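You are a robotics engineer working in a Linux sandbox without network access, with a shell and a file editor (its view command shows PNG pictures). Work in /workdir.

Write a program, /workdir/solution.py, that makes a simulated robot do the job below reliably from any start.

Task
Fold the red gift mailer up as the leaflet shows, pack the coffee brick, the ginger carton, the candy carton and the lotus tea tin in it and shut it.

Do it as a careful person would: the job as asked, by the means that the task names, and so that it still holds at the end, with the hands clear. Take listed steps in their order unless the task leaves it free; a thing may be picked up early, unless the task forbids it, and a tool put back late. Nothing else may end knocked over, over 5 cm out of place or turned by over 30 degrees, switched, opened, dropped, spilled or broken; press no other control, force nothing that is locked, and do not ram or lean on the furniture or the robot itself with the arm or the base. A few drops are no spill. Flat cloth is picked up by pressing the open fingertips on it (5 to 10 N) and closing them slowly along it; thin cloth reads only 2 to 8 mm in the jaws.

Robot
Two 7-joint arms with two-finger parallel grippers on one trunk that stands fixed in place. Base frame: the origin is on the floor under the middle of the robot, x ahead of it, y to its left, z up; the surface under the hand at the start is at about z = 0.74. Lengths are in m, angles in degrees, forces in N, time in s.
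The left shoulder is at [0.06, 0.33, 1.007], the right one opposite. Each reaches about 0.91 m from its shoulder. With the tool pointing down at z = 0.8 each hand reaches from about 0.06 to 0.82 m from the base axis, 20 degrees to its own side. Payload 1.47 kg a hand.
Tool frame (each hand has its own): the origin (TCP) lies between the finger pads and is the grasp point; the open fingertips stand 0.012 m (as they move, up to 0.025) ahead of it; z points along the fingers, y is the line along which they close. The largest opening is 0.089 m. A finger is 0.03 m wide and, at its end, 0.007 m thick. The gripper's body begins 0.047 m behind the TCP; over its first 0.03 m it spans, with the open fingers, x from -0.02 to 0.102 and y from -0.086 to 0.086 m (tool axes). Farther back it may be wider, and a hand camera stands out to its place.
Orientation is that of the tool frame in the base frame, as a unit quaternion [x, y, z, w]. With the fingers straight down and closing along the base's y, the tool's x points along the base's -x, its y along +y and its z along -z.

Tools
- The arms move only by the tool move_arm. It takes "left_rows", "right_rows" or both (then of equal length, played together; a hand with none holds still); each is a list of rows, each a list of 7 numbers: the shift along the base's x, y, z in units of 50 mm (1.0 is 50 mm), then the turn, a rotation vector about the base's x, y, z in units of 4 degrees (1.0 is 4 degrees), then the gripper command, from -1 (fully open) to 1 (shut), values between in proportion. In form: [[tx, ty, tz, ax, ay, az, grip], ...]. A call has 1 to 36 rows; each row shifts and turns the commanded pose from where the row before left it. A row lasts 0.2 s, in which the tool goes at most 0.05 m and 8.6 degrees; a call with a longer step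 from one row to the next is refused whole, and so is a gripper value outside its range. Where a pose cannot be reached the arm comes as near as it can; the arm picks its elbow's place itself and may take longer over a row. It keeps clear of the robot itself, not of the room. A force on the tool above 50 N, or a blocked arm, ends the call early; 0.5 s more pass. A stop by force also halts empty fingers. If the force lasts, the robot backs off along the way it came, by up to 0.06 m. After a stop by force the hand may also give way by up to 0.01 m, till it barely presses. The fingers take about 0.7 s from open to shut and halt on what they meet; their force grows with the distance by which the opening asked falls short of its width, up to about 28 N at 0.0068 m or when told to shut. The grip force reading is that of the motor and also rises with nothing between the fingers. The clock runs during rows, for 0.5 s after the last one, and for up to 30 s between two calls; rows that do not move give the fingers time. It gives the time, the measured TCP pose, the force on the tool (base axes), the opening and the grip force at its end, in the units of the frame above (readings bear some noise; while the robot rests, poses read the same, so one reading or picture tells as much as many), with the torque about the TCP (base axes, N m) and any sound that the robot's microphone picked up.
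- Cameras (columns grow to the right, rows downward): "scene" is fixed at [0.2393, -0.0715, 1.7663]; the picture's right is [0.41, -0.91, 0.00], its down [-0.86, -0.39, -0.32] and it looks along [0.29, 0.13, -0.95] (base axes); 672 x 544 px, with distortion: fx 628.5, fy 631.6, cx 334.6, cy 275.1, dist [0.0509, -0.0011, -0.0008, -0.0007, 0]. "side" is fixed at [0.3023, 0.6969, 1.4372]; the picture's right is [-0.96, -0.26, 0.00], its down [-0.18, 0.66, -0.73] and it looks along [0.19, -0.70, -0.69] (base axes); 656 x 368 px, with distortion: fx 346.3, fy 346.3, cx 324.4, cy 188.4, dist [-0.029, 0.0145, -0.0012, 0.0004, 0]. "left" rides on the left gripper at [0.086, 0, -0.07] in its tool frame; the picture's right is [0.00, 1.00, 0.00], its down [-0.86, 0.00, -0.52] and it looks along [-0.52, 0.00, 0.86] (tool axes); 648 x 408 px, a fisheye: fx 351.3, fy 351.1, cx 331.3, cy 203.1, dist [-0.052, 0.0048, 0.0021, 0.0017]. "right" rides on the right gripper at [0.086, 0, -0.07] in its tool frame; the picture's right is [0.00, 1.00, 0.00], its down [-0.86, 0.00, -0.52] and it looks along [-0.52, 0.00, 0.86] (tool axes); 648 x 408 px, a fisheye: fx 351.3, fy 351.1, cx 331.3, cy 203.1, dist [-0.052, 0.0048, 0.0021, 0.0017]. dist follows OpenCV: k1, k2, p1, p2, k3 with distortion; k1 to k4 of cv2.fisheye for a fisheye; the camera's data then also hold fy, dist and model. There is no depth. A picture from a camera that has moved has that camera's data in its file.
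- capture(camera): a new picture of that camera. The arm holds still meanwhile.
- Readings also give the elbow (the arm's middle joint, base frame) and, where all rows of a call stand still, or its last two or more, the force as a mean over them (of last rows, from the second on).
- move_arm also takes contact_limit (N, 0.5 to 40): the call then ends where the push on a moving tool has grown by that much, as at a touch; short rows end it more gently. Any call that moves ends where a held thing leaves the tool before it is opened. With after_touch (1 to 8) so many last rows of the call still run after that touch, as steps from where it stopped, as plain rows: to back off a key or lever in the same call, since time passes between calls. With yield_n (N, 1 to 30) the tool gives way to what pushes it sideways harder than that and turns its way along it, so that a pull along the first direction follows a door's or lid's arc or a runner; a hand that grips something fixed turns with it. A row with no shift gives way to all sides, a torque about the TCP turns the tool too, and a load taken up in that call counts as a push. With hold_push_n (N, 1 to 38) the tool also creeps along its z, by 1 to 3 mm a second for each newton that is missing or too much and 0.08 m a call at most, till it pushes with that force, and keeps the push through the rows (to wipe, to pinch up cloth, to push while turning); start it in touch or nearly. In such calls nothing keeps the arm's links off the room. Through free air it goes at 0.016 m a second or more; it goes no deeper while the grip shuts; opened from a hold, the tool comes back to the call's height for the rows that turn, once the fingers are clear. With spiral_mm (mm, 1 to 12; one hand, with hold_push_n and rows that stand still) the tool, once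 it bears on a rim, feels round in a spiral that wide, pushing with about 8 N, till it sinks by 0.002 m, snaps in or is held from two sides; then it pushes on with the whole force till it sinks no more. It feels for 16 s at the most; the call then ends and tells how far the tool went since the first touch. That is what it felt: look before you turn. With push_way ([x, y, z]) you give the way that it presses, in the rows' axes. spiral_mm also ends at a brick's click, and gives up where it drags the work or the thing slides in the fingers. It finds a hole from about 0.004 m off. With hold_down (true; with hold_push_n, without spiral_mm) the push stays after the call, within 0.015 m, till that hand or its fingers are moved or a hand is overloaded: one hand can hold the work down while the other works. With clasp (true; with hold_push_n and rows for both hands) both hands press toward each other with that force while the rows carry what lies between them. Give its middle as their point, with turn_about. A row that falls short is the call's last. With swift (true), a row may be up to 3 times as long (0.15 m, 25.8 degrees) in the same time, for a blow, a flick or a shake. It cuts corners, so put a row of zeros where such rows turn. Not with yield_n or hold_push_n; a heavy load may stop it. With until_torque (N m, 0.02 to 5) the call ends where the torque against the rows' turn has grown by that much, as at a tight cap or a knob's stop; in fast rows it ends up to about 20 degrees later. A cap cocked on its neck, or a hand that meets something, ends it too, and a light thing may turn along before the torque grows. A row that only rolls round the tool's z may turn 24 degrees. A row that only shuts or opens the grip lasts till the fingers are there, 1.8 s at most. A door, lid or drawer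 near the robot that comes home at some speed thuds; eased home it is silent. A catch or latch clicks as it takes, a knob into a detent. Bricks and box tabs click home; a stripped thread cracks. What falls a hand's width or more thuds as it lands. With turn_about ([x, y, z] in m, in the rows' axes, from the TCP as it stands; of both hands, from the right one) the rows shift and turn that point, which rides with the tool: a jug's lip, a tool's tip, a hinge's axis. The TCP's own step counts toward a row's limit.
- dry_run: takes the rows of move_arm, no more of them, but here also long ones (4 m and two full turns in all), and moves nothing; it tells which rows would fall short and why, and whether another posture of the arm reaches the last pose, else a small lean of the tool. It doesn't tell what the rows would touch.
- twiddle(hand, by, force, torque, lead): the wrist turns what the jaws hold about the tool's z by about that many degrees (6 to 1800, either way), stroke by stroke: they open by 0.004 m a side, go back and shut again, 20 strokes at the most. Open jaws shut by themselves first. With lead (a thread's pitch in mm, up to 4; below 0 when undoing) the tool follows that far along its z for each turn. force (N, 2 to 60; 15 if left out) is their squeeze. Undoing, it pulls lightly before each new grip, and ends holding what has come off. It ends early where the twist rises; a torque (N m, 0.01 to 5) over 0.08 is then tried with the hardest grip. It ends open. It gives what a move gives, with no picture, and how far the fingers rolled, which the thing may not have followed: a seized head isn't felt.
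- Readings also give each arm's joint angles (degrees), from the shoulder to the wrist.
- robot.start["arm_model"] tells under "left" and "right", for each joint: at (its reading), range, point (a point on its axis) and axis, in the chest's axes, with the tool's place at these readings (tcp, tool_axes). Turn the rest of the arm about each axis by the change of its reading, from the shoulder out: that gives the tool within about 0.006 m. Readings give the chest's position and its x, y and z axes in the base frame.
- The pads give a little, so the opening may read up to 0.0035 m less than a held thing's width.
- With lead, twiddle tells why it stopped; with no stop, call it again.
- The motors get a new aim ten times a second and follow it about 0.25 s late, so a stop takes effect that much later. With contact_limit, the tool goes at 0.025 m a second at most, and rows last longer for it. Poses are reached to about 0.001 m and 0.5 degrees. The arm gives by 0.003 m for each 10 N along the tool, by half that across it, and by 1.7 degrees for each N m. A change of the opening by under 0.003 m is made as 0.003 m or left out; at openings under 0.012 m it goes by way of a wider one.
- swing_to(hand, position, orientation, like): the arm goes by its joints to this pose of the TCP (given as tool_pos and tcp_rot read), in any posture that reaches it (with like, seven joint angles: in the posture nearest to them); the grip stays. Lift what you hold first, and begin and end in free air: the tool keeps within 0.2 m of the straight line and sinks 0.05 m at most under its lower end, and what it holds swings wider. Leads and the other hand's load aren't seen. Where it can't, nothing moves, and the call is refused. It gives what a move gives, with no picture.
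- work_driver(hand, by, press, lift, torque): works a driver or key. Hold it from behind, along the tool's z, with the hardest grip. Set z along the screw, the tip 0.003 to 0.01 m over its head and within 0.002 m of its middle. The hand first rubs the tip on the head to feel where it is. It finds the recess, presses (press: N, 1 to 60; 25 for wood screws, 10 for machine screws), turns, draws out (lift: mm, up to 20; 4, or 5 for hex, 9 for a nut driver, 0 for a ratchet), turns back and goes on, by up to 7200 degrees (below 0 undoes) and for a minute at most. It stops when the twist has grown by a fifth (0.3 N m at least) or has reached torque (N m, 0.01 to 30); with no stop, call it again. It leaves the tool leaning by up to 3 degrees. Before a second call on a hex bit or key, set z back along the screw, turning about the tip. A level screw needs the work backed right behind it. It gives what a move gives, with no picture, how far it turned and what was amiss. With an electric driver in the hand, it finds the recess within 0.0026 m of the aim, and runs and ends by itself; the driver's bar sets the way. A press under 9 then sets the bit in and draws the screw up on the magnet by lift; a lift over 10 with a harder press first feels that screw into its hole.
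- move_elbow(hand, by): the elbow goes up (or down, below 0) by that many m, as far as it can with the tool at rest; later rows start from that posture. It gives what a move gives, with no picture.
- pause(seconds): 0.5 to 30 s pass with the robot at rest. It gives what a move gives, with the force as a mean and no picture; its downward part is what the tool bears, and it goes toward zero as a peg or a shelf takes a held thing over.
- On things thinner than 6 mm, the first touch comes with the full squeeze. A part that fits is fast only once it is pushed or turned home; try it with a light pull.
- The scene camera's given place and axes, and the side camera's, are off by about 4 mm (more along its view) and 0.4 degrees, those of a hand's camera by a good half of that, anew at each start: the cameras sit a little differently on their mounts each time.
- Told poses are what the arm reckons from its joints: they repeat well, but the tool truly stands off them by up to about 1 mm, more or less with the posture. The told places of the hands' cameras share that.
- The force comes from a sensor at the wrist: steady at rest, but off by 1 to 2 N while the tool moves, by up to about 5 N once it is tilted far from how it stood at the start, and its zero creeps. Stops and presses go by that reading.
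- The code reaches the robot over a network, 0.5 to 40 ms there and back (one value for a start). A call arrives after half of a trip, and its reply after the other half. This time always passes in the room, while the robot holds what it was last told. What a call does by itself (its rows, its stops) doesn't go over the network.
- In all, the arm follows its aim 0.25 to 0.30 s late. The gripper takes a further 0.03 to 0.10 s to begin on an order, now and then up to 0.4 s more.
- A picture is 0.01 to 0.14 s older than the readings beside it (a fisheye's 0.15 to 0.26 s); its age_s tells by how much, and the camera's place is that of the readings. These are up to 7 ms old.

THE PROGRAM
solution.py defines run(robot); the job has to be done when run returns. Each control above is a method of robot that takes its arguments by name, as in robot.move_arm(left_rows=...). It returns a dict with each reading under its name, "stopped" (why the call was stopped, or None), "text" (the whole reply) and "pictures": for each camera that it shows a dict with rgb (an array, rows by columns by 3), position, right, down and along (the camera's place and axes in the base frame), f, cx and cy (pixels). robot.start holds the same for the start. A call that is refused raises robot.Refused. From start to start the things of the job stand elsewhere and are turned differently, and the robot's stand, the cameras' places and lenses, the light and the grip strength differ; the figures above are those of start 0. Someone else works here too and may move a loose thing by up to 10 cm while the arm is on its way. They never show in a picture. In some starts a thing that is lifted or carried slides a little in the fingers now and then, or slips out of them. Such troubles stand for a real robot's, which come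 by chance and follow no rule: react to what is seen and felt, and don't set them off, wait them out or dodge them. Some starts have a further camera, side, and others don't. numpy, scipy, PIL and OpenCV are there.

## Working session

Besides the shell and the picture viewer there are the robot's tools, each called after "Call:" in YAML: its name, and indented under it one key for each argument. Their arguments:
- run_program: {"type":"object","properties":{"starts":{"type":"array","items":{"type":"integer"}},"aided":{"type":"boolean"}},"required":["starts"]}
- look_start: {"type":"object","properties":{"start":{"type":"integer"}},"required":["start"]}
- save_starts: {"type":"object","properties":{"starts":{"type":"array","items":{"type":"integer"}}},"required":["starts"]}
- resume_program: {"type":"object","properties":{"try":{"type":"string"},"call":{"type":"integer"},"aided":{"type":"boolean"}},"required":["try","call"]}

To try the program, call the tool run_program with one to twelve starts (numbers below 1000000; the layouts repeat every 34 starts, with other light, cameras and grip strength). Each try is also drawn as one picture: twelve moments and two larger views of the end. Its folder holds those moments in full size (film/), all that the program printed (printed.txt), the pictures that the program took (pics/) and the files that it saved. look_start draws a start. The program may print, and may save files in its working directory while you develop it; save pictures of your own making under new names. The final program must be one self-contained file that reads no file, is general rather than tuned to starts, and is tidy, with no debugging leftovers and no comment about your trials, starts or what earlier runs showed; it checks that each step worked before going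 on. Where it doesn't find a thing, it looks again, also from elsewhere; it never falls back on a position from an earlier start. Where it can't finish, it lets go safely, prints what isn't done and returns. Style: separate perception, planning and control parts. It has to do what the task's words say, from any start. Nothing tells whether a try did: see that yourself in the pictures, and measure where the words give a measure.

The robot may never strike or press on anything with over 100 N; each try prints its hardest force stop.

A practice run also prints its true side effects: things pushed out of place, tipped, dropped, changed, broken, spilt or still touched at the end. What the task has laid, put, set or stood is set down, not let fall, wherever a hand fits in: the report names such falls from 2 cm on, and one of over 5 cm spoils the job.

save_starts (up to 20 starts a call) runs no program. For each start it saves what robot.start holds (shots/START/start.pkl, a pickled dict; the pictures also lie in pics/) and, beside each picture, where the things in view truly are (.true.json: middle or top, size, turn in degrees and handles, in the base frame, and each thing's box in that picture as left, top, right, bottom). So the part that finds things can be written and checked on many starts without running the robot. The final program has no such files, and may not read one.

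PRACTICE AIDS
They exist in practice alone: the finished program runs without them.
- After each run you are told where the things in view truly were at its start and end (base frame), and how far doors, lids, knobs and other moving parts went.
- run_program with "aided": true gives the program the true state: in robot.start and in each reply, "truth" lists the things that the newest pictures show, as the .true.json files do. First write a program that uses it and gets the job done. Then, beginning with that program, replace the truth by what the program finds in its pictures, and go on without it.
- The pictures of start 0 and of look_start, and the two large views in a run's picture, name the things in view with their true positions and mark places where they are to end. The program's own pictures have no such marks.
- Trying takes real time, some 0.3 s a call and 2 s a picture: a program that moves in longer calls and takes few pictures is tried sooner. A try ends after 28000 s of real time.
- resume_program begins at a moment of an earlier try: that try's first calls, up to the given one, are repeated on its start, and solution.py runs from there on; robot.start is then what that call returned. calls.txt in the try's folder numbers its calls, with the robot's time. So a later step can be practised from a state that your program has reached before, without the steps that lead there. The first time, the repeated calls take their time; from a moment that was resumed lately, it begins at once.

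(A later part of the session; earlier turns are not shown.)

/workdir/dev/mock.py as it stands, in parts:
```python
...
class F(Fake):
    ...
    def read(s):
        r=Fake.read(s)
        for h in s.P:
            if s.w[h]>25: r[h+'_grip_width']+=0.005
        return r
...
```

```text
   see candy carton [ 513.4 -334.5  -47. ] err [ 0.4 -0.5  1. ] n 24 0.71 like 0.98
[gripped candy carton] t 32.1 ([0.567, -0.007, 0.741], -70.0, 0) 
     l F[-0.  -0.   0.3] w88.8 125 -32 -94 87 -33 90 -151 | r F[-0.2 -0.1  0.1] w39.6 117 -35 -117 129 -48 44 -100
   >> 35.8 stopped in row 4 (right hand): the force on the tool changed by as much as was asked; the commanded pose now lies on the row's line, as far along as the tool got
set down at [-0.8 -1.5  0.8] [ 0.  -0.1  0.2]
   see lotus tea tin [ 808.6 -223.9  -84. ] err [ 0.6 -1.9  0. ] n 24 0.67 like 0.89
   see lotus tea tin [ 808.  -222.8  -36. ] err [-0.  -0.8  0. ] n 29 0.81 like 0.81
   see lotus tea tin [ 808.3 -222.2    0. ] err [ 0.3 -0.2  0. ] n 36 0.84 like 0.85
   see lotus tea tin [ 808.2 -223.3   -0. ] err [ 0.2 -1.3  0. ] n 30 0.91 like 0.87
[gripped lotus tea tin] t 51.4 ([0.567, -0.007, 0.741], -70.0, 0) 
     l F[-0.1  0.1  0.1] w88.8 125 -33 -94 87 -33 90 -151 | r F[-0.2  0.4 -0.1] w49.2 169 -67 -137 64 -71 55 -104
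   >> 54.8 stopped in row 4 (right hand): the force on the tool changed by as much as was asked; the commanded pose now lies on the row's line, as far along as the tool got
set down at [-0.9  1.4  0.4] [-0.4  0.3  0.5]
TROUBLE the goods could not be moved out of the way
[trouble] t 60.7 ([0.567, -0.007, 0.741], -70.0, 0) 
     l F[0.6 0.1 0.1] w88.8 146 -34 -102 54 -36 114 -154 | r F[-0.2  0.6  0. ] w74.2 128 -42 -113 102 -60 45 -141

start 12: the program ran to its end; ended at 292 s after 230 calls; force stops 0; side effects: tet box is still touched; tet box left front ear is still touched; tet box left back ear is still touched; tet box left side is still touched; tet box right inner is still touched; picture: runs/053_start12/film.png
truly, at the start (base frame, m): red gift mailer middle [0.46, -0.071, 0.741], turned -56.0 degrees; coffee brick middle [0.492, 0.305, 0.753], turned -157.0 degrees; red gift mailer inside top [0.463, -0.069, 0.743], turned -56.0 degrees; ginger carton middle [0.364, 0.209, 0.752], turned -158.0 degrees; candy carton middle [0.297, -0.385, 0.751], turned -113.0 degrees; lotus tea tin middle [0.499, -0.377, 0.753], turned 34.0 degrees; red gift mailer left back ear middle [0.463, 0.083, 0.741], turned to 0.0 degrees (shut 90.0, open 0.0); red gift mailer left outer wall middle [0.386, 0.039, 0.741], turned to -0.0 degrees (shut 90.0, open 0.0); red gift mailer left wall top middle [0.368, 0.067, 0.741], turned to 0.0 degrees (shut 90.0, open 0.0); red gift mailer left lid wing middle [0.546, 0.123, 0.741], turned to 0.0 degrees (shut 90.0, open 0.0); red gift mailer left inner wall middle [0.35, 0.094, 0.741], turned to 0.0 degrees (shut 90.0, open 0.0); red gift mailer right front ear middle [0.456, -0.226, 0.741], turned to -0.0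 degrees (shut 90.0, open 0.0); red gift mailer back wall middle [0.535, -0.021, 0.741], turned to -0.0 degrees (shut 90.0, open 0.0); red gift mailer lid middle [0.608, 0.027, 0.741], turned to -0.0 degrees (shut 90.0, open 0.0); red gift mailer right outer wall middle [0.533, -0.182, 0.741], turned to -0.0 degrees (shut 90.0, open 0.0); red gift mailer right wall top middle [0.551, -0.209, 0.741], turned to 0.0 degrees (shut 90.0, open 0.0)
truly, at the end (base frame, m): red gift mailer middle [0.485, 0.004, 0.742], turned -89.0 degrees; coffee brick middle [0.569, 0.306, 0.753], turned -90.0 degrees; red gift mailer inside top [0.489, 0.004, 0.744], turned -89.0 degrees; ginger carton middle [0.394, 0.299, 0.752], turned -90.0 degrees; candy carton middle [0.297, -0.385, 0.751], turned -113.0 degrees; lotus tea tin middle [0.494, -0.416, 0.753], turned 88.0 degrees; red gift mailer left front ear middle [0.45, 0.103, 0.77], turned to 90.5 degrees (shut 90.0, open 0.0); red gift mailer left outer wall middle [0.483, 0.137, 0.742], turned to 0.7 degrees (shut 90.0, open 0.0); red gift mailer right inner wall middle [0.486, -0.089, 0.836], turned to 8.0 degrees (shut 90.0, open 0.0); red gift mailer left back ear middle [0.538, 0.107, 0.78], turned to 84.2 degrees (shut 90.0, open 0.0); red gift mailer right wall top middle [0.486, -0.098, 0.805], turned to 9.0 degrees (shut 90.0, open 0.0); red gift mailer left wall top middle [0.483, 0.17, 0.742], turned to 0.0 degrees (shut 90.0, open 0.0); red gift mailer right outer wall middle [0.486, -0.099, 0.772], turned to 90.4 degrees (shut 90.0, open 0.0); red gift mailer right front ear middle [0.452, -0.096, 0.771], turned to 90.0 degrees (shut 90.0, open 0.0); red gift mailer left inner wall middle [0.482, 0.202, 0.742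], turned to 0.0 degrees (shut 90.0, open 0.0); red gift mailer right back ear middle [0.54, -0.095, 0.781], turned to 91.3 degrees (shut 90.0, open 0.0)
truly, parts that move: red gift mailer left back ear turns from 90 (shut) to 0 (open) degrees: 0 at the start, -1.1 to 150 on the way, 84.2 at the end; red gift mailer left outer wall turns from 90 (shut) to 0 (open) degrees: -0 at the start, -0.6 to 8.4 on the way, 0.7 at the end; red gift mailer left wall top turns from 90 (shut) to 0 (open) degrees: 0 at the start, 0 to 0 on the way, 0 at the end; red gift mailer left lid wing turns from 90 (shut) to 0 (open) degrees: 0 at the start, 0 to 0.1 on the way, 0.1 at the end; red gift mailer left inner wall turns from 90 (shut) to 0 (open) degrees: 0 at the start, 0 to 0 on the way, 0 at the end; red gift mailer right front ear turns from 90 (shut) to 0 (open) degrees: -0 at the start, -26.5 to 154.4 on the way, 90 at the end; red gift mailer back wall turns from 90 (shut) to 0 (open) degrees: -0 at the start, -0.6 to 100.7 on the way, 56 at the end; red gift mailer lid turns from 90 (shut) to 0 (open) degrees: -0 at the start, -24.1 to 23.9 on the way, -2.8 at the end
90 lb=84
     l F[1.9 0.  4.2] w2.7 139 -63 -102 120 -72 67 -107 | r F[-0.5  0.3  0.6] w30.0 125 6 -110 158 -73 -22 -2
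[pushed] t 281.3 ([0.486, 0.004, 0.741], -89.0, 0) F=87 B=56 rf=88 lf=91 lb=84
     l F[1.3 0.3 4.6] w2.7 140 -64 -103 120 -72 67 -106 | r F[-0.5  0.4  0.5] w30.0 125 6 -110 158 -73 -22 -2
[pushed] t 282.3 ([0.486, 0.004, 0.741], -89.0, 0) F=89 B=56 rf=88 lf=90 lb=84
     l F[1.2 0.4 7.3] w2.7 140 -64 -103 120 -72 67 -106 | r F[-0.5  0.4  0.6] w30.0 125 6 -110 158 -73 -22 -2
[relaxed] t 283.3 ([0.485, 0.004, 0.741], -89.0, 0) F=89 B=56 rf=88 lf=90 lb=84
     l F[ 0.4 -1.4  2.5] w2.7 140 -64 -103 120 -72 67 -106 | r F[-0.5  0.4  0.7] w30.0 125 6 -110 158 -73 -22 -2
   miss right 286.3 [ 2.3  1.  -0.2] F 1.4 ["left joints allow a turn about the tool's z of: [60.0, -320.0]", "right joints allow a turn about the tool's z of: [230.0, -150.0]"]
   miss right 287.5 [ 1.7  1.1 -0.6] F 1.0 ["right joints allow a turn about the tool's z of: [230.0, -150.0]"]
[under] t 287.5 ([0.485, 0.005, 0.756], -89.0, 8) F=89 B=56 Lo=8 rf=88 lf=90 lb=84
     l F[-0.4 -0.6  5.6] w2.7 132 -67 -102 124 -73 60 -110 | r F[0.1 0.9 0.5] w0.0 138 -59 -143 99 -158 -47 -35
   miss right 288.9 [ 1.9  1.1 -0.9] F 0.8 ["left joints allow a turn about the tool's z of: [70.0, -310.0]", "right joints allow a turn about the tool's z of: [220.0, -160.0]"]
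   >> 290.9 right hand out of reach, approached as far as the arm can: row 7 (row 7: joint 1, 5 at its end (1 is at the shoulder); short by 0.013 m and 4.0 degrees)
   miss right 290.9 [ -4.6 -37.8  37.9] F 0.3 ['right hand out of reach, approached as far as the arm can: row 7 (row 7: joint 1, 5 at its end (1 is at the shoulder); short by 0.013 m and 4.0 degrees)', "right joints allow a turn about the tool's z of: [160.0, -190.0]"]
   >> 292.2 right hand out of reach, approached as far as the arm can: row 1 (row 1: joint 1, 5 at its end (1 is at the shoulder); short by 0.018 m and 6.0 degrees)
   miss right 292.2 [ -5.1 -37.6  37.7] F 0.7 ['right hand out of reach, approached as far as the arm can: row 1 (row 1: joint 1, 5 at its end (1 is at the shoulder); short by 0.018 m and 6.0 degrees)', "right joints allow a turn about the tool's z of: [160.0, -190.0]"]
TROUBLE the right hand fell short of a pose by 54 mm and 18 degrees
[trouble] t 292.2 ([0.485, 0.004, 0.742], -89.0, 0) Ro=90 Rt=9 Ri=8 rf=90 lf=90 rb=91 lb=84
     l F[-0.4 -0.1  3.4] w2.7 140 -64 -103 120 -72 67 -107 | r F[ 0.1 -0.7  0.2] w56.5 176 -32 -154 96 -174 -49 14

start 17: the program ran to its end; ended at 54 s after 49 calls; force stops 0; side effects: none; picture: runs/053_start17/film.png
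truly, at the start (base frame, m): red gift mailer middle [0.642, -0.044, 0.741], turned 89.0 degrees; coffee brick middle [0.385, 0.282, 0.753], turned -152.0 degrees; red gift mailer inside top [0.638, -0.043, 0.743], turned 89.0 degrees; ginger carton middle [0.601, 0.307, 0.752], turned -127.0 degrees; candy carton middle [0.384, -0.369, 0.751], turned -85.0 degrees; lotus tea tin middle [0.582, -0.35, 0.753], turned 77.0 degrees; red gift mailer right lid wing middle [0.466, 0.075, 0.741], turned to 0.0 degrees (shut 90.0, open 0.0); red gift mailer left lid wing middle [0.46, -0.153, 0.741], turned to 0.0 degrees (shut 90.0, open 0.0); red gift mailer right back ear middle [0.557, 0.085, 0.741], turned to 0.0 degrees (shut 90.0, open 0.0); red gift mailer left back ear middle [0.55, -0.168, 0.741], turned to 0.0 degrees (shut 90.0, open 0.0); red gift mailer lid middle [0.464, -0.039, 0.741], turned to -0.0 degrees (shut 90.0, open 0.0); red gift mailer tuck flap middle [0.379, -0.037, 0.741], turned to -0.0 degrees (shut 90.0, open 0.0); red gift mailer right inner wall middle [0.648, 0.155, 0.741], turned to 0.0 degrees (shut 90.0, open 0.0); red gift mailer right wall top middle [0.647, 0.122, 0.741], turned to 0.0 degrees (shut 90.0, open 0.0); red gift mailer right outer wall middle [0.646, 0.089, 0.741], turned to -0.0 degrees (shut 90.0, open 0.0); red gift mailer back wall middle [0.552, -0.041, 0.741], turned to -0.0 degrees (shut 90.0, open 0.0)
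truly, at the end (base frame, m): red gift mailer middle [0.642, -0.044, 0.741], turned 89.0 degrees; coffee brick middle [0.395, 0.3, 0.753], turned -90.0 degrees; red gift mailer inside top [0.638, -0.043, 0.743], turned 89.0 degrees; ginger carton middle [0.601, 0.307, 0.752], turned -127.0 degrees; candy carton middle [0.384, -0.369, 0.751], turned -85.0 degrees; lotus tea tin middle [0.582, -0.35, 0.753], turned 77.0 degrees; red gift mailer left lid wing middle [0.46, -0.153, 0.741], turned to 0.0 degrees (shut 90.0, open 0.0); red gift mailer left back ear middle [0.55, -0.168, 0.741], turned to 0.0 degrees (shut 90.0, open 0.0); red gift mailer lid middle [0.464, -0.039, 0.741], turned to -0.0 degrees (shut 90.0, open 0.0); red gift mailer back wall middle [0.552, -0.041, 0.741], turned to -0.0 degrees (shut 90.0, open 0.0); red gift mailer left outer wall middle [0.639, -0.177, 0.741], turned to -0.0 degrees (shut 90.0, open 0.0); red gift mailer left wall top middle [0.638, -0.209, 0.741], turned to 0.0 degrees (shut 90.0, open 0.0); red gift mailer right lid wing middle [0.466, 0.075, 0.741], turned to 0.0 degrees (shut 90.0, open 0.0); red gift mailer tuck flap middle [0.379, -0.037, 0.741], turned to -0.0 degrees (shut 90.0, open 0.0); red gift mailer left inner wall middle [0.637, -0.242, 0.741], turned to 0.0 degrees (shut 90.0, open 0.0); red gift mailer right back ear middle [0.557, 0.085, 0.741], turned to 0.0 degrees (shut 90.0, open 0.0)
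truly, parts that move: red gift mailer right lid wing turns from 90 (shut) to 0 (open) degrees: 0 at the start, 0 to 0 on the way, 0 at the end; red gift mailer left lid wing turns from 90 (shut) to 0 (open) degrees: 0 at the start, 0 to 0 on the way, 0 at the end; red gift mailer right back ear turns from 90 (shut) to 0 (open) degrees: 0 at the start, 0 to 0 on the way, 0 at the end; red gift mailer left back ear turns from 90 (shut) to 0 (open) degrees: 0 at the start, 0 to 0 on the way, 0 at the end; red gift mailer lid turns from 90 (shut) to 0 (open) degrees: -0 at the start, -0 to -0 on the way, -0 at the end; red gift mailer tuck flap turns from 90 (shut) to 0 (open) degrees: -0 at the start, -0 to -0 on the way, -0 at the end; red gift mailer right inner wall turns from 90 (shut) to 0 (open) degrees: 0 at the start, 0 to 0 on the way, 0 at the end; red gift mailer right wall top turns from 90 (shut) to 0 (open) degrees: 0 at the start, 0 to 0 on the way, 0 at the end
   see blank [642.1 -44.3  88.5] err [ 0.1 -0.3 -0.5]  n 1508 0.99
   see coffee brick [385.1 281.   28.4] err [ 0.1 -1.   0.4] n 159 0.85 like 0.96
   see ginger carton [602.8 306.6  52.7] err [ 1.8 -0.4 -0.3] n 193 0.81 like 1.00
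   see candy carton [ 384.2 -369.6  -85.9] err [ 0.2 -0.6 -0.9] n 116 0.81 like 0.98
   see lotus tea tin [ 582.3 -349.9  -60. ] err [0.3 0.1 0. ] n 177 0.77 like 0.95
goal [425.   0.]
   see coffee brick [384.5 282.3  27.7] err [-0.5  0.3 -0.3] n 39 0.95 like 0.87
[gripped coffee brick] t 19.5 ([0.642, -0.044, 0.741], 89.0, 0) 
     l F[ 0.2 -0.2 -0. ] w48.1 91 -29 -90 154 -52 38 -106 | r F[-0.1 -0.  -0.1] w88.9 87 -12 -62 118 -11 67 -170
   >> 23.6 stopped in row 4 (left hand): the force on the tool changed by as much as was asked; the commanded pose now lies on the row's line, as far along as the tool got
set down at [ 0.1 -0.2  0.2] [ 0.3 -0.1  0. ]
   see coffee brick [394.9 300.7 -89.9] err [-0.1 -0.3  0.1] n 41 0.91 like 0.52
[gripped coffee brick] t 34.2 ([0.642, -0.044, 0.741], 89.0, 0) 
     l F[-0.1 -0.1  0.4] w48.1 88 -13 -88 155 -29 28 -64 | r F[ 0.  0. -0.] w88.9 87 -12 -62 118 -11 67 -170
   >> 36.8 stopped in row 4 (left hand): the force on the tool changed by as much as was asked; the commanded pose now lies on the row's line, as far along as the tool got
set down at [ 0.3  1.  -0.1] [ 0.   0.  -0.6]
   see coffee brick [394.1 299.4 -89.4] err [0.1 0.4 0.6] n 41 0.93 like 0.51
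[gripped coffee brick] t 47.2 ([0.642, -0.044, 0.741], 89.0, 0) 
     l F[-0.1 -0.1  0.2] w48.1 89 -12 -88 155 -26 28 -66 | r F[-0.1 -0.1  0. ] w88.9 87 -12 -62 118 -11 67 -170
   >> 49.9 stopped in row 4 (left hand): the force on the tool changed by as much as was asked; the commanded pose now lies on the row's line, as far along as the tool got
set down at [-0.4 -0.2 -0. ] [-0.2 -0.2  0.2]
TROUBLE the goods could not be moved out of the way
[trouble] t 54.2 ([0.642, -0.044, 0.741], 89.0, 0) 
     l F[ 0.  -0.1  0.5] w72.3 60 -37 -50 145 -31 64 -59 | r F[-0.1  0.   0. ] w88.9 87 -11 -62 118 -11 67 -170

start 21: the program ran to its end; ended at 292 s after 223 calls; force stops 1, the hardest at 55 N; side effects: tet box is still touched; tet box left front ear is still touched; tet box left back ear is still touched; tet box right inner is still touched; tet box left side is still touched; picture: runs/053_start21/film.png
truly, at the start (base frame, m): red gift mailer middle [0.407, -0.114, 0.741], turned -84.0 degrees; coffee brick middle [0.576, 0.189, 0.753], turned -169.0 degrees; red gift mailer inside top [0.411, -0.114, 0.743], turned -84.0 degrees; ginger carton middle [0.682, 0.158, 0.752], turned -165.0 degrees; candy carton middle [0.494, -0.417, 0.751], turned 68.0 degrees; lotus tea tin middle [0.721, -0.353, 0.753], turned -41.0 degrees; red gift mailer right outer wall middle [0.42, -0.247, 0.741], turned to -0.0 degrees (shut 90.0, open 0.0); red gift mailer right wall top middle [0.424, -0.279, 0.741], turned to 0.0 degrees (shut 90.0, open 0.0); red gift mailer right front ear middle [0.331, -0.249, 0.741], turned to -0.0 degrees (shut 90.0, open 0.0); red gift mailer right inner wall middle [0.427, -0.311, 0.741], turned to 0.0 degrees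 (shut 90.0, open 0.0); red gift mailer right back ear middle [0.508, -0.231, 0.741], turned to 0.0 degrees (shut 90.0, open 0.0); red gift mailer front wall middle [0.317, -0.123, 0.741], turned to 0.0 degrees (shut 90.0, open 0.0); red gift mailer back wall middle [0.496, -0.105, 0.741], turned to -0.0 degrees (shut 90.0, open 0.0); red gift mailer right lid wing middle [0.597, -0.209, 0.741], turned to 0.0 degrees (shut 90.0, open 0.0); red gift mailer lid middle [0.584, -0.096, 0.741], turned to -0.0 degrees (shut 90.0, open 0.0); red gift mailer left front ear middle [0.306, 0.003, 0.741], turned to -0.0 degrees (shut 90.0, open 0.0)
truly, at the end (base frame, m): red gift mailer middle [0.492, 0.004, 0.741], turned -89.0 degrees; coffee brick middle [0.569, 0.3, 0.753], turned -90.0 degrees; red gift mailer inside top [0.496, 0.004, 0.743], turned -89.0 degrees; ginger carton middle [0.691, 0.299, 0.752], turned -90.0 degrees; candy carton middle [0.494, -0.417, 0.751], turned 68.0 degrees; lotus tea tin middle [0.721, -0.353, 0.753], turned -41.0 degrees; red gift mailer right inner wall middle [0.494, -0.113, 0.796], turned to 70.3 degrees (shut 90.0, open 0.0); red gift mailer left back ear middle [0.523, 0.104, 0.769], turned to 91.6 degrees (shut 90.0, open 0.0); red gift mailer left front ear middle [0.457, 0.102, 0.769], turned to 91.6 degrees (shut 90.0, open 0.0); red gift mailer left outer wall middle [0.489, 0.137, 0.742], turned to 0.6 degrees (shut 90.0, open 0.0); red gift mailer right wall top middle [0.495, -0.142, 0.786], turned to 52.5 degrees (shut 90.0, open 0.0); red gift mailer right front ear middle [0.461, -0.097, 0.769], turned to 88.5 degrees (shut 90.0, open 0.0); red gift mailer right back ear middle [0.527, -0.096, 0.769], turned to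 87.7 degrees (shut 90.0, open 0.0); red gift mailer right outer wall middle [0.495, -0.121, 0.762], turned to 43.4 degrees (shut 90.0, open 0.0); red gift mailer left wall top middle [0.488, 0.17, 0.742], turned to 0.2 degrees (shut 90.0, open 0.0); red gift mailer right lid wing middle [0.564, -0.108, 0.86], turned to 1.1 degrees (shut 90.0, open 0.0)
truly, parts that move: red gift mailer right outer wall turns from 90 (shut) to 0 (open) degrees: -0 at the start, -0 to 90.3 on the way, 43.4 at the end; red gift mailer right wall top turns from 90 (shut) to 0 (open) degrees: 0 at the start, 0 to 71.6 on the way, 52.5 at the end; red gift mailer right front ear turns from 90 (shut) to 0 (open) degrees: -0 at the start, -29.4 to 155.7 on the way, 88.5 at the end; red gift mailer right inner wall turns from 90 (shut) to 0 (open) degrees: 0 at the start, 0 to 112.1 on the way, 70.3 at the end; red gift mailer right back ear turns from 90 (shut) to 0 (open) degrees: 0 at the start, -10.3 to 154.8 on the way, 87.7 at the end; red gift mailer front wall turns from 90 (shut) to 0 (open) degrees: 0 at the start, 0 to 139.3 on the way, 91.9 at the end; red gift mailer back wall turns from 90 (shut) to 0 (open) degrees: -0 at the start, -0.5 to 107 on the way, 91.4 at the end; red gift mailer right lid wing turns from 90 (shut) to 0 (open) degrees: 0 at the start, -0.4 to 2 on the way, 1.1 at the end
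.4] F 1.0 ["right joints allow a turn about the tool's z of: [310.0, -70.0]"]
[down] t 278.9 ([0.49, 0.0, 0.741], -89.0, 0) Ro=88 Rt=72 Ri=85 rf=90 lf=90 rb=90 lb=90
     l F[0.8 0.8 3.6] w3.2 141 -64 -103 119 -72 68 -106 | r F[-0.4 -0.2  0.9] w32.3 146 -54 -110 119 -63 58 -111
   miss right 281.1 [ 2.5  0.4 -3. ] F 2.4 ["right joints allow a turn about the tool's z of: [310.0, -70.0]"]
[nearly] t 281.1 ([0.49, 0.002, 0.742], -89.0, 0) Ro=90 Rt=68 Ri=109 rf=90 lf=91 rb=90 lb=91
     l F[-0.1  2.3  3.9] w3.2 140 -64 -103 119 -72 68 -106 | r F[ 0.1 -2.3 -0.6] w12.7 144 -54 -110 119 -63 58 -111
   miss right 282.4 [ 2.2  0.7 -2.6] F 3.0 ["right joints allow a turn about the tool's z of: [310.0, -70.0]"]
[squeezed] t 282.4 ([0.49, 0.002, 0.742], -89.0, 0) Ro=90 Rt=68 Ri=112 rf=90 lf=91 rb=90 lb=91
     l F[0.2 2.9 4.6] w3.2 140 -64 -103 119 -72 68 -106 | r F[-0.1 -3.  -0.1] w9.2 144 -53 -110 120 -63 58 -111
   miss right 283.6 [ 1.9  1.6 -2.6] F 1.1 ["right joints allow a turn about the tool's z of: [310.0, -70.0]"]
   miss right 284.6 [ 1.9  0.7 -2.2] F 0.6 ["right joints allow a turn about the tool's z of: [310.0, -60.0]"]
[rolled] t 284.6 ([0.49, -0.001, 0.741], -89.0, 0) Ro=60 Rt=40 Ri=65 rf=89 lf=89 rb=88 lb=90
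     l F[ 0.5 -0.2  2.9] w3.2 140 -64 -103 119 -72 68 -106 | r F[ 0.1 -0.2  0.6] w28.4 139 -49 -100 119 -55 65 -115
   miss right 286.0 [ 1.6  1.  -2.6] F 0.6 ["right joints allow a turn about the tool's z of: [310.0, -70.0]"]
[seated 53] t 289.3 ([0.49, -0.001, 0.741], -89.0, 0) Ro=50 Rt=41 Ri=80 rf=95 lf=89 rb=95 lb=90
     l F[ 1.  -0.6  2.4] w3.2 140 -64 -103 119 -72 68 -106 | r F[-7.6 -7.5 26.6] w0.0 140 -50 -102 119 -57 64 -114
   miss right 290.1 [ 2.   1.2 -3. ] F 0.5 ["right joints allow a turn about the tool's z of: [310.0, -70.0]"]
   miss right 291.0 [ 2.2  1.1 -2.5] F 0.4 ["right joints allow a turn about the tool's z of: [310.0, -60.0]"]
   >> 292.2 stops so far: 1, the hardest at 55 N / stopped in row 2 (right hand): the force on the tool passed its limit at 55 N (the readings are from after the stop); the commanded pose is now the measured one
TROUBLE a move was stopped: stopped in row 2 (right hand): the force on the tool passed its limit at 55 N (the readings are from after the stop); the commanded pose is now the measured one
[trouble] t 292.2 ([0.492, 0.004, 0.741], -89.0, 0) Ro=44 Rt=53 Ri=70 rf=88 lf=92 rb=88 lb=92
     l F[0.6 2.6 3. ] w3.2 140 -64 -103 119 -72 68 -106 | r F[-2.1 -1.5  4.8] w36.4 142 -50 -103 118 -58 64 -113

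start 30: the program ran to its end; ended at 409 s after 342 calls; force stops 0; side effects: none; picture: runs/053_start30/film.png
truly, at the start (base frame, m): red gift mailer middle [0.453, 0.03, 0.741], turned -85.0 degrees; coffee brick middle [0.485, 0.332, 0.753], turned 109.0 degrees; red gift mailer inside top [0.457, 0.03, 0.743], turned -85.0 degrees; ginger carton middle [0.606, 0.28, 0.752], turned -112.0 degrees; candy carton middle [0.518, -0.255, 0.751], turned 124.0 degrees; lotus tea tin middle [0.696, -0.305, 0.753], turned 53.0 degrees; red gift mailer right wall top middle [0.468, -0.135, 0.742], turned to -0.0 degrees (shut 90.0, open 0.0); red gift mailer right outer wall middle [0.465, -0.102, 0.742], turned to -0.0 degrees (shut 90.0, open 0.0); red gift mailer right inner wall middle [0.472, -0.167, 0.742], turned to -0.0 degrees (shut 90.0, open 0.0); red gift mailer right front ear middle [0.376, -0.105, 0.742], turned to -0.0 degrees (shut 90.0, open 0.0); red gift mailer right back ear middle [0.553, -0.088, 0.741], turned to 0.0 degrees (shut 90.0, open 0.0); red gift mailer front wall middle [0.363, 0.022, 0.742], turned to 0.0 degrees (shut 90.0, open 0.0); red gift mailer back wall middle [0.542, 0.039, 0.741], turned to 0.0 degrees (shut 90.0, open 0.0); red gift mailer right lid wing middle [0.642, -0.066, 0.742], turned to 0.0 degrees (shut 90.0, open 0.0); red gift mailer left wall top middle [0.437, 0.195, 0.742], turned to -0.0 degrees (shut 90.0, open 0.0); red gift mailer left inner wall middle [0.434, 0.227, 0.742], turned to -0.0 degrees (shut 90.0, open 0.0)
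truly, at the end (base frame, m): red gift mailer middle [0.488, 0.002, 0.741], turned -91.0 degrees; coffee brick middle [0.465, 0.038, 0.756], turned 89.0 degrees; red gift mailer inside top [0.492, 0.002, 0.743], turned -91.0 degrees; ginger carton middle [0.517, -0.035, 0.755], turned -91.0 degrees; candy carton middle [0.474, -0.277, 0.751], turned 90.0 degrees; lotus tea tin middle [0.696, -0.305, 0.753], turned 53.0 degrees; red gift mailer right lid wing middle [0.556, -0.113, 0.86], turned to 1.2 degrees (shut 90.0, open 0.0); red gift mailer left lid wing middle [0.56, 0.115, 0.86], turned to 0.2 degrees (shut 90.0, open 0.0); red gift mailer left wall top middle [0.49, 0.103, 0.8], turned to 92.1 degrees (shut 90.0, open 0.0); red gift mailer left front ear middle [0.456, 0.103, 0.77], turned to 89.5 degrees (shut 90.0, open 0.0); red gift mailer left outer wall middle [0.49, 0.106, 0.771], turned to 89.5 degrees (shut 90.0, open 0.0); red gift mailer left inner wall middle [0.489, 0.099, 0.771], turned to 87.2 degrees (shut 90.0, open 0.0); red gift mailer tuck flap middle [0.572, 0.001, 0.942], turned to -0.0 degrees (shut 90.0, open 0.0); red gift mailer right wall top middle [0.486, -0.098, 0.8], turned to 91.3 degrees (shut 90.0, open 0.0); red gift mailer right outer wall middle [0.486, -0.101, 0.771], turned to 89.5 degrees (shut 90.0, open 0.0); red gift mailer right inner wall middle [0.486, -0.094, 0.771], turned to 88.1 degrees (shut 90.0, open 0.0)
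truly, parts that move: red gift mailer right wall top turns from 90 (shut) to 0 (open) degrees: -0 at the start, -0 to 98 on the way, 91.3 at the end; red gift mailer right outer wall turns from 90 (shut) to 0 (open) degrees: -0 at the start, -0 to 90.5 on the way, 89.5 at the end; red gift mailer right inner wall turns from 90 (shut) to 0 (open) degrees: -0 at the start, -0 to 110.2 on the way, 88.1 at the end; red gift mailer right front ear turns from 90 (shut) to 0 (open) degrees: -0 at the start, -27.6 to 155.6 on the way, 89.5 at the end; red gift mailer right back ear turns from 90 (shut) to 0 (open) degrees: 0 at the start, -6.8 to 155 on the way, 89.5 at the end; red gift mailer front wall turns from 90 (shut) to 0 (open) degrees: 0 at the start, 0 to 139.4 on the way, 90.4 at the end; red gift mailer back wall turns from 90 (shut) to 0 (open) degrees: 0 at the start, -0.8 to 106.2 on the way, 90.3 at the end; red gift mailer right lid wing turns from 90 (shut) to 0 (open) degrees: 0 at the start, -0.1 to 1.5 on the way, 1.2 at the end
339 0.88
[over candy carton] t 367.3 ([0.491, 0.003, 0.741], -90.0, 0) F=91 B=90 L=-10 Ro=90 Rt=91 Ri=88 Lt=92 Li=87 rb=90
     l F[ 0.  -0.1  0.2] w84.0 97 -85 -59 135 -51 89 -121 | r F[-0.4  0.5  0.8] w32.8 154 -43 -113 116 -50 56 -21
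set down at [-0.   0.2  5.8] [0.  0.4 0.8]
[put candy carton] t 373.0 ([0.488, 0.003, 0.741], -91.0, 0) F=90 B=90 L=-10 Ro=90 Rt=91 Ri=88 Lt=92 Li=87
     l F[0.1 0.  0. ] w84.0 97 -85 -59 135 -51 89 -121 | r F[-0.1  0.3  0.2] w45.6 149 -38 -105 115 -43 62 -25
   see ginger carton [597.2 302.2  89.4] err [ 2.2  2.2 -0.6] n 45 0.98 like 1.00
[gripped ginger carton] t 383.8 ([0.488, 0.003, 0.741], -91.0, 0) B=90 Ro=90 Rt=91 Ri=88 Lo=90 Lt=92 Li=87
     l F[ 0.5 -0.2  1.4] w69.2 113 -82 -94 118 -95 75 -128 | r F[0.  0.2 0.5] w45.6 92 -78 -59 137 -47 82 -124
[gate ginger carton] t 386.2 ([0.488, 0.003, 0.741], -91.0, 0) F=90 Ro=90 Rt=91 Ri=88 Lo=90 Lt=92 Li=87 rb=90
     l F[ 0.4 -0.3 -0.8] w69.2 95 -79 -84 148 -90 79 -117 | r F[0.  0.2 0.7] w45.6 92 -78 -59 137 -46 82 -124
   see mailer [488.8   3.7 -91.3] err [ 0.8  0.7 -0.3] L=-8(-10) n 330 0.87
[over ginger carton] t 391.0 ([0.488, 0.003, 0.741], -91.0, 0) F=90 B=90 L=-10 Ro=90 Rt=91 Ri=88 Lt=92 Li=87 rf=90
     l F[ 0.2 -0.1 -0.8] w69.2 161 -74 -96 105 -88 79 -96 | r F[0.1 0.5 0.6] w45.6 92 -78 -59 137 -46 82 -124
   >> 393.4 stopped in row 9 (left hand): the force on the tool changed by as much as was asked; the commanded pose now lies on the row's line, as far along as the tool got
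set down at [-0.2  0.1 -1.4] [ 0.4 -0.2  0.1]
[put ginger carton] t 396.5 ([0.488, 0.002, 0.741], -91.0, 0) F=90 B=90 L=-10 Ro=90 Rt=91 Ri=88 Lt=92 rf=90
     l F[-0.3 -0.2 -0.3] w76.4 161 -69 -91 103 -82 83 -98 | r F[0.4 0.5 0.5] w45.6 92 -78 -59 137 -46 82 -124
   see lotus tea tin [ 697.2 -303.6  -24. ] err [1.2 1.4 0. ] n 37 0.95 like 0.69
   see lotus tea tin [ 696.9 -303.4  -60. ] err [0.9 1.6 0. ] n 39 1.00 like 0.81
   see lotus tea tin [ 696.7 -303.1  -36. ] err [0.7 1.9 0. ] n 38 0.97 like 0.77
   see lotus tea tin [ 696.7 -304.2  -60. ] err [0.7 0.8 0. ] n 36 0.92 like 0.70
   see lotus tea tin [ 697.  -304.5  -36. ] err [1.  0.5 0. ] n 38 0.97 like 0.76
   see lotus tea tin [ 697.3 -304.3  -72. ] err [1.3 0.7 0. ] n 36 0.95 like 0.80
TROUBLE the lotus tea tin could not be gripped
[trouble] t 408.3 ([0.488, 0.002, 0.741], -91.0, 0) Ro=90 Rt=91 Ri=88 Lo=90 Lt=92 Li=87 lf=90
     l F[ 0.1 -0.2  0. ] w76.4 100 -90 -57 134 -54 94 -120 | r F[0.  0.2 0.5] w73.6 142 -62 -108 83 -71 80 -75
```

```bash
cd /workdir; cat > dev/log.py <<'EOF'
import sys,re,glob
# log.py run start [from-regex] [to-regex] ; env J=1 shows joints
import os
f=glob.glob(f'runs/{sys.argv[1]}_start{sys.argv[2]}/printed.txt')[0]; L=open(f).read().split('\n')
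on=len(sys.argv)<4; out=[]
for l in L:
    if not on and re.search(sys.argv[3],l): on=True
    if not on: continue
    if l.startswith('     l F'):
        if not os.environ.get('J'): l=re.sub(r'( -?\d+){7}( \||$)',' ',l)
        out[-1]+=' ::'+re.sub(r' +',' ',l)
    elif 'the force on the tool changed by' in l: pass
    else:
        l=re.sub(r'\["(left|right) joints allow.*','',l); l=re.sub(r'\(\[(.*?), (.*?), (.*?)\], (.*?), (.*?)\)',lambda m:'(%.0f %.0f %.0f %s/%s)'%(float(m[1])*1e3,float(m[2])*1e3,float(m[3])*1e3-741,m[4],m[5]),l); out.append(re.sub(r' +',' ',l)[:200])
    if len(sys.argv)>4 and re.search(sys.argv[4],l): break
print('\n'.join(out))
EOF
python dev/log.py 053 30 goal 'over candy'
```

```text
goal [420. 0.]
 see coffee brick [485.4 332.7 -71. ] err [ 0.4 0.7 -0. ] n 40 0.83 like 0.50
[gripped coffee brick] t 21.8 (453 30 0 -85.0/0)  :: l F[-0. -0.2 0.1] w48.0 r F[ 0.2 -0.1 0.1] w88.8 
set down at [0.2 0.3 0.9] [-0.1 -0.1 -0.2]
 see ginger carton [605.4 280.3 68.6] err [-0.6 0.3 0.6] n 32 0.73 like 1.00
[gripped ginger carton] t 36.5 (453 30 0 -85.0/0)  :: l F[-0.3 0.1 0.2] w43.6 r F[0.2 0. 0.1] w88.8 
set down at [-0.6 -0.2 0.1] [ 0. 0.2 -0.3]
 miss right 46.5 [-1.7 0.1 -0.7] F 0.5 
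 see candy carton [ 517.9 -254.6 -55.4] err [-0.1 0.4 0.6] n 34 0.74 like 0.97
[gripped candy carton] t 51.7 (453 30 0 -85.0/0)  :: l F[-0.2 0.1 -0.3] w67.6 r F[-0.1 0.1 1.8] w39.6 
set down at [ 0.1 -1.5 -0.2] [0. 0.1 0.4]
 miss left 61.5 [-1.1 -1.2 0.4] F 0.3 
 see mailer [453.1 30.9 -84.7] err [0.1 0.9 0.3] n 472 0.98
[pressing] t 64.4 (453 30 1 -85.0/0)  :: l F[-2.9 1.4 5.9] w0.0 r F[-1.1 -1.4 5. ] w0.0 
[drawn] t 67.2 (426 1 1 -85.0/0)  :: l F[1.6 2.5 6.2] w0.0 r F[1.9 1.7 5. ] w0.0 
 miss left 68.0 [-1.9 -0.2 -0.8] F 0.5 
 see mailer [425.1 1.2 -85.3] err [ 0.1 1.2 -0.3] n 550 0.99
 miss left 71.2 [-1.4 -0.9 -0.4] F 0.3 
[pressing] t 72.3 (425 0 1 -85.0/0)  :: l F[-2.8 2.4 6.6] w0.0 r F[-1.4 -1.1 6.5] w0.0 
[drawn] t 75.2 (422 -1 1 -89.0/0)  :: l F[-2.5 2.5 6.9] w0.0 r F[2.4 0.8 5.2] w0.0 
 miss left 77.3 [-1.8 -1.2 0.3] F 0.5 
 see mailer [421.8 -0.2 -89. ] err [-0.2 0.8 -0. ] n 545 0.98
 miss left 82.7 [-1.2 -1.7 -0.3] F 0.4 
 miss right 82.7 [ 1.2 -0.2 -1.3] F 0.2 
 miss left 86.4 [-1.6 -1.1 -0.6] F 0.6 
 miss right 86.4 [ 0.9 0.5 -1.2] F 0.1 
 see blank [422.4 0.6 -89.2] err [ 0.4 1.6 -0.2] n 1248 0.86
 see coffee brick [395.4 319.7 -88.4] err [0.4 0.7 1.6] n 123 0.72 like 0.91
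 see ginger carton [598. 299.3 89.3] err [ 3. -0.7 -0.7] n 150 0.64 like 1.00
 see candy carton [ 567.6 -302. -90.5] err [-1.4 0. -0.5] n 211 0.83 like 1.00
 see lotus tea tin [ 694.3 -306.9 84. ] err [-1.7 -1.9 0. ] n 93 0.70 like 0.95
 miss left 91.0 [-1.9 -1.1 -0.6] F 0.4 
 miss left 94.1 [-1.5 -1.5 -0.9] F 0.2 
 miss right 94.1 [ 0.9 -0.3 -1.6] F 0.1 
 miss left 95.6 [-1.3 -1.6 -1.2] F 0.4 
[ear lifted] t 111.9 (422 -1 1 -89.0/0) rf=15 :: l F[-5. 4.1 16.2] w0.0 r F[0.1 0.3 0.4] w59.6 
[ear pinched] t 117.0 (422 -1 1 -89.0/0) rf=56 :: l F[-4.2 4.3 16. ] w0.0 r F[ 0.8 -2.2 0.1] w3.2 
[wall up] t 124.2 (425 0 1 -89.0/0) F=64 rf=55 :: l F[-0.3 0.2 -0.3] w30.0 r F[-0.6 -0.5 2.7] w3.2 
[handover] t 127.9 (425 0 1 -89.0/0) F=64 rf=55 :: l F[0.2 0.3 0.1] w3.2 r F[-0.2 -0.2 3.2] w3.2 
 miss right 133.0 [ 1.5 -0.1 -1. ] F 0.2 
 miss right 134.8 [ 1.7 -1.1 -1.3] F 1.0 
[ear flat] t 134.8 (424 -1 1 -90.0/0) F=87 rf=-28 :: l F[-0.2 0. 0.9] w2.8 r F[ 0.9 -0.1 0.5] w0.0 
 miss right 136.2 [ 2.1 -1.4 -0.4] F 0.5 
[front over] t 145.1 (423 0 0 -89.0/0) F=139 rf=-9 lf=-7 :: l F[-0.1 0.5 2.2] w2.8 r F[ 0.2 -0.1 0.3] w0.0 
 miss right 153.3 [ 2. -1.5 -0.8] F 0.8 
 miss right 156.1 [ 1.8 -1. -1. ] F 0.5 
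 see slope [-15.7 -2.1 -0. 1.1 -2.9 -0.4 0.5] 350 0.9641873278236914 17
 miss right 159.9 [ 1.8 -1.5 -0.7] F 1.3 
[at wing] t 159.9 (420 0 192 -89.0/17) F=43 rf=-3 :: l F[ 0. -0.4 -1. ] w2.8 r F[ 1.2 -0.1 0.5] w60.0 
[back up] t 166.5 (500 -1 1 -90.0/0) F=76 B=94 L=15 :: l F[-2.3 0.3 1.4] w3.2 r F[ 4.2 -0.1 1.7] w3.2 
[back over] t 179.5 (495 1 1 -88.0/0) L=-29 rf=-3 rb=-7 :: l F[ 0.3 0.1 -0.3] w24.0 r F[-2.4 -3. 15.3] w3.2 
 miss right 184.6 [ 1.6 -1.4 -0.8] F 1.2 
[released] t 184.6 (488 1 0 -90.0/0) F=76 :: l F[ 0.4 0.2 -0.1] w24.0 r F[1.1 0.2 0.4] w60.4 
 see mailer [488.1 1.7 -90. ] err [0.1 0.7 0. ] F=77(76) B=77(94) L=-10(-29) rf=-4(-3) n 466 0.95
[back ear] t 209.9 (489 1 1 -90.0/0) F=88 B=70 rf=-3 rb=155 :: l F[0.3 0.3 0.2] w2.8 r F[ 0.1 -0.1 0.7] w0.0 
 miss right 213.3 [ 2. -0.3 -1. ] F 0.8 
[front ear] t 221.4 (488 1 1 -90.0/0) F=88 B=69 rf=155 rb=88 :: l F[-0.5 0.1 0.1] w3.2 r F[1.1 0. 0.5] w0.0 
[ears] t 223.4 (488 1 1 -90.0/0) F=88 rf=88 rb=82 :: l F[0.4 0.1 0.1] w2.8 r F[1. 0. 0.6] w0.0 
 miss right 226.3 [ 1.7 -0.8 -1.5] F 1.0 
 miss right 227.4 [ 2.1 -0.7 -1.8] F 1.3 
[back ear] t 243.1 (490 0 1 -90.0/0) F=88 B=70 rf=88 rb=82 lb=151 :: l F[-0.8 0.5 0.3] w0.0 r F[ 1. -0.4 0.8] w2.8 
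[front ear] t 254.6 (489 1 1 -90.0/0) F=88 B=70 rf=88 lf=156 rb=82 lb=86 :: l F[ 1. -0.1 -0.5] w0.0 r F[-0.4 0.2 0.9] w3.2 
[ears] t 256.6 (489 1 1 -90.0/0) F=88 rf=88 lf=89 rb=82 lb=86 :: l F[-0.1 -0.1 -0.5] w0.0 r F[0.5 0.1 0.6] w2.8 
 see mailer [489.3 1.2 -90.2] err [ 0.3 0.2 -0.2] B=69(70) L=-11(-10) lf=85(89) rf=85(88) lb=85(86) rb=81(82) n 396 0.98
 miss right 261.0 [ 1.5 -0. -1.5] F 0.9 
[ears pinched] t 264.9 (490 0 1 -90.0/0) F=70 B=69 rf=88 lf=88 lb=88 :: l F[ 0.3 -0.3 -0.5] w3.2 r F[0.3 0.2 1.6] w2.8 
[pushed] t 268.9 (489 1 0 -90.0/0) F=75 B=75 rf=88 lf=91 lb=91 :: l F[-1.8 0.4 12.6] w3.2 r F[0.6 0. 0.5] w30.0 
[pushed] t 270.1 (489 1 0 -90.0/0) F=84 B=83 rf=88 lf=90 lb=90 :: l F[-2.4 0.5 8.7] w3.2 r F[0.7 0.1 0.4] w30.0 
[pushed] t 271.1 (489 1 0 -90.0/0) F=88 B=87 rf=88 lf=90 lb=90 :: l F[-0.4 -0.3 6.9] w3.2 r F[0.5 0.2 0.4] w30.0 
[pushed] t 272.2 (489 1 0 -90.0/0) F=91 B=90 rf=88 lf=90 lb=90 :: l F[-0.7 -0.1 6.5] w2.8 r F[0.7 0.2 0.3] w30.0 
[relaxed] t 273.2 (490 2 0 -91.0/0) F=91 B=90 rf=88 lf=90 lb=90 :: l F[-0.4 -0.7 1.8] w3.2 r F[0.7 0.2 0.5] w30.0 
 miss right 276.3 [ 1.7 -1.1 -1.7] F 1.0 
 miss right 277.4 [ 1.8 -1.1 -1.1] F 0.8 
[under] t 277.4 (490 3 15 -90.0/8) B=90 Lo=8 lf=90 lb=90 :: l F[ 0.7 -0.7 3.2] w2.8 r F[0.6 0. 0.6] w0.0 
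[over] t 282.6 (491 2 0 -90.0/0) Ro=89 Rt=80 Ri=12 rf=90 lf=90 rb=90 lb=90 :: l F[0.6 0.5 3.9] w3.2 r F[1.1 0.5 2.9] w55.6 
[down] t 285.0 (491 1 0 -90.0/0) Ro=89 Rt=98 Ri=62 rf=90 lf=90 rb=90 lb=90 :: l F[ 0.8 -0.2 3.8] w2.8 r F[-0.4 2.2 1.8] w32.0 
[nearly] t 286.6 (491 0 1 -90.0/0) Ro=90 Rt=70 Ri=105 rf=90 lf=89 rb=90 lb=89 :: l F[ 0.6 -1.1 3. ] w3.2 r F[-0.6 0.9 0.8] w14.4 
 miss right 288.0 [ 1.6 -0.8 -1. ] F 0.6 
[squeezed] t 288.0 (491 1 1 -90.0/0) Ro=90 Rt=70 Ri=110 rf=90 lf=89 rb=90 lb=89 :: l F[0.5 0.1 3.8] w3.2 r F[0. 0.5 0.4] w9.2 
 miss right 289.2 [ 1.5 -0.8 -1.5] F 0.6 
 miss right 290.2 [ 1.5 -0.9 -0.9] F 0.7 
[rolled] t 290.2 (491 1 0 -90.0/0) Ro=90 Rt=76 Ri=103 rf=90 lf=89 rb=90 lb=90 :: l F[ 0.6 -0.1 3.5] w3.2 r F[0.2 0.2 0.6] w28.4 
 miss right 291.6 [ 1. -0.7 -1.5] F 0.7 
 >> 292.9 heard: click, click
[seated 50] t 295.8 (491 1 0 -90.0/0) Ro=90 Rt=93 Ri=87 rf=90 lf=89 rb=90 lb=90 :: l F[ 1.7 -0.1 3.1] w3.2 r F[-5.4 -6.1 24.4] w0.0 
 miss right 297.6 [ 1.5 -0.5 -1.7] F 0.6 
 miss right 298.6 [ 1.4 -0.2 -1.7] F 0.9 
 miss right 304.5 [ 1.6 -0.4 -1.6] F 1.0 
 miss left 304.5 [ 1.1 0.7 -1.6] F 0.4 
[under] t 305.7 (492 -1 16 -90.0/8) F=91 Ro=90 Rt=92 Ri=88 rf=90 rb=90 :: l F[-0.3 0. 0.3] w0.0 r F[0.2 0.2 0.8] w9.6 
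 miss right 307.3 [ 2.1 -0.9 -0.9] F 1.0 
[over] t 311.0 (491 2 1 -90.0/0) Ro=90 Rt=92 Ri=88 Lo=90 Lt=80 Li=12 rf=90 lf=90 rb=90 lb=90 :: l F[ 0.8 -0.4 1.5] w56.0 r F[0.1 1.1 0.8] w9.6 
[down] t 313.4 (492 1 1 -90.0/0) Ro=90 Rt=93 Ri=88 Lo=89 Lt=98 Li=61 rf=90 lf=90 rb=90 lb=90 :: l F[ 0.6 -0.9 1.3] w33.6 r F[0.4 1. 0.7] w9.6 
[nearly] t 315.0 (492 1 2 -90.0/1) Ro=90 Rt=92 Ri=88 Lo=90 Lt=70 Li=108 rf=90 lf=90 rb=90 lb=90 :: l F[ 0.5 0.3 -1. ] w12.4 r F[0.4 0.1 0.9] w9.6 
[squeezed] t 316.4 (492 2 1 -90.0/0) Ro=90 Rt=92 Ri=88 Lo=90 Lt=71 Li=110 rf=90 lf=90 rb=90 lb=90 :: l F[ 0.6 -0.2 -1.3] w9.2 r F[0. 0.4 1. ] w9.6 
[rolled] t 318.6 (492 1 1 -90.0/0) Ro=90 Rt=92 Ri=88 Lo=90 Lt=76 Li=103 rf=90 lf=90 rb=90 :: l F[ 0.8 0. -0.6] w28.4 r F[0.1 0.3 0.7] w9.6 
 >> 321.4 heard: click, click
[seated 50] t 324.3 (492 1 0 -90.0/0) Ro=90 Rt=92 Ri=88 Lo=90 Lt=93 Li=87 rf=90 lf=90 rb=90 lb=90 :: l F[-4.3 5.5 23.9] w0.0 r F[1.1 0.3 0.7] w9.6 
 miss left 328.9 [ 1.1 0.2 -1.5] F 0.5 
 see mailer [492.3 1.5 -90.5] err [ 0.3 0.5 -0.5] L=-8(-10) n 527 0.94
[tray] t 328.9 (492 1 0 -90.0/0) L=-10 Ro=90 Rt=91 Ri=88 Lo=90 Lt=92 Li=87 :: l F[ 0.3 -0.2 -0.3] w0.0 r F[0.1 0.4 0.5] w30.4 
 miss left 331.9 [ 0.7 -0.4 -2.2] F 0.7 
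 see coffee brick [395.3 320.5 -90. ] err [ 0.3 1.5 -0. ] n 22 0.67 like 0.62
 miss left 333.4 [ 1.1 0.5 -2.2] F 0.7 
[gripped coffee brick] t 337.0 (492 1 0 -90.0/0) Ro=90 Rt=91 Ri=88 Lo=90 Lt=92 Li=87 lf=90 :: l F[ 0.4 -0.2 0. ] w78.0 r F[0. 0.4 0.6] w30.4 
 miss left 339.0 [ 1.3 -0.2 -2. ] F 1.3 
[gate coffee brick] t 339.0 (492 1 0 -90.0/0) F=91 Ro=90 Rt=91 Ri=88 Lo=90 Lt=92 Li=87 rb=90 :: l F[ 0.2 -0.3 -1.2] w78.0 r F[-0.1 0.6 0.6] w30.4 
 see mailer [493.1 1.9 -90.4] err [ 1.1 0.9 -0.4] L=-8(-10) n 331 0.89
 miss left 341.8 [ 1.3 -0.1 -1.8] F 0.9 
 miss left 343.2 [ 1.4 0.4 -2.1] F 0.8 
[over coffee brick] t 343.2 (492 1 0 -90.0/0) F=91 B=90 L=-10 Ro=90 Rt=91 Ri=88 Lo=90 Lt=92 Li=87 :: l F[ 0.5 0.2 -0.6] w78.0 r F[0.1 0.2 0.5] w30.4 
set down at [-1.7 -0. 0.1] [ 0.3 -0.3 -1. ]
[put coffee brick] t 348.7 (491 3 0 -90.0/0) F=91 B=90 L=-10 Rt=91 Ri=88 Lo=90 Lt=92 Li=87 :: l F[ 0.9 0. -0.4] w84.0 r F[0.1 0.3 0.6] w30.4 
 miss right 354.8 [ 1.5 -1.4 -1.5] F 0.8 
 see candy carton [ 569.9 -301.6 89.4] err [ 0.9 0.4 -0.6] n 35 0.83 like 0.97
 miss right 356.2 [ 1.4 -0.9 -1.1] F 0.5 
[gripped candy carton] t 359.9 (491 3 0 -90.0/0) B=90 Ro=90 Rt=91 Ri=88 Lo=90 Lt=92 Li=87 :: l F[ 0.3 -0.2 -0.1] w84.0 r F[-0.1 0.3 0.7] w39.6 
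 >> 362.1 stopped in row 9 (right hand): the held thing left the tool; the commanded pose is now the measured one
[gate candy carton] t 363.1 (491 3 0 -90.0/0) F=91 Ro=90 Rt=91 Ri=88 Lo=90 Lt=92 Li=87 :: l F[ 0.4 0.1 -0.1] w84.0 r F[-0.1 0.4 0.6] w32.8 
 see mailer [493.2 3.2 -90.7] err [ 2.2 0.2 -0.7] L=-8(-10) n 339 0.88
[over candy carton] t 367.3 (491 3 0 -90.0/0) F=91 B=90 L=-10 Ro=90 Rt=91 Ri=88 Lt=92 Li=87 rb=90
```

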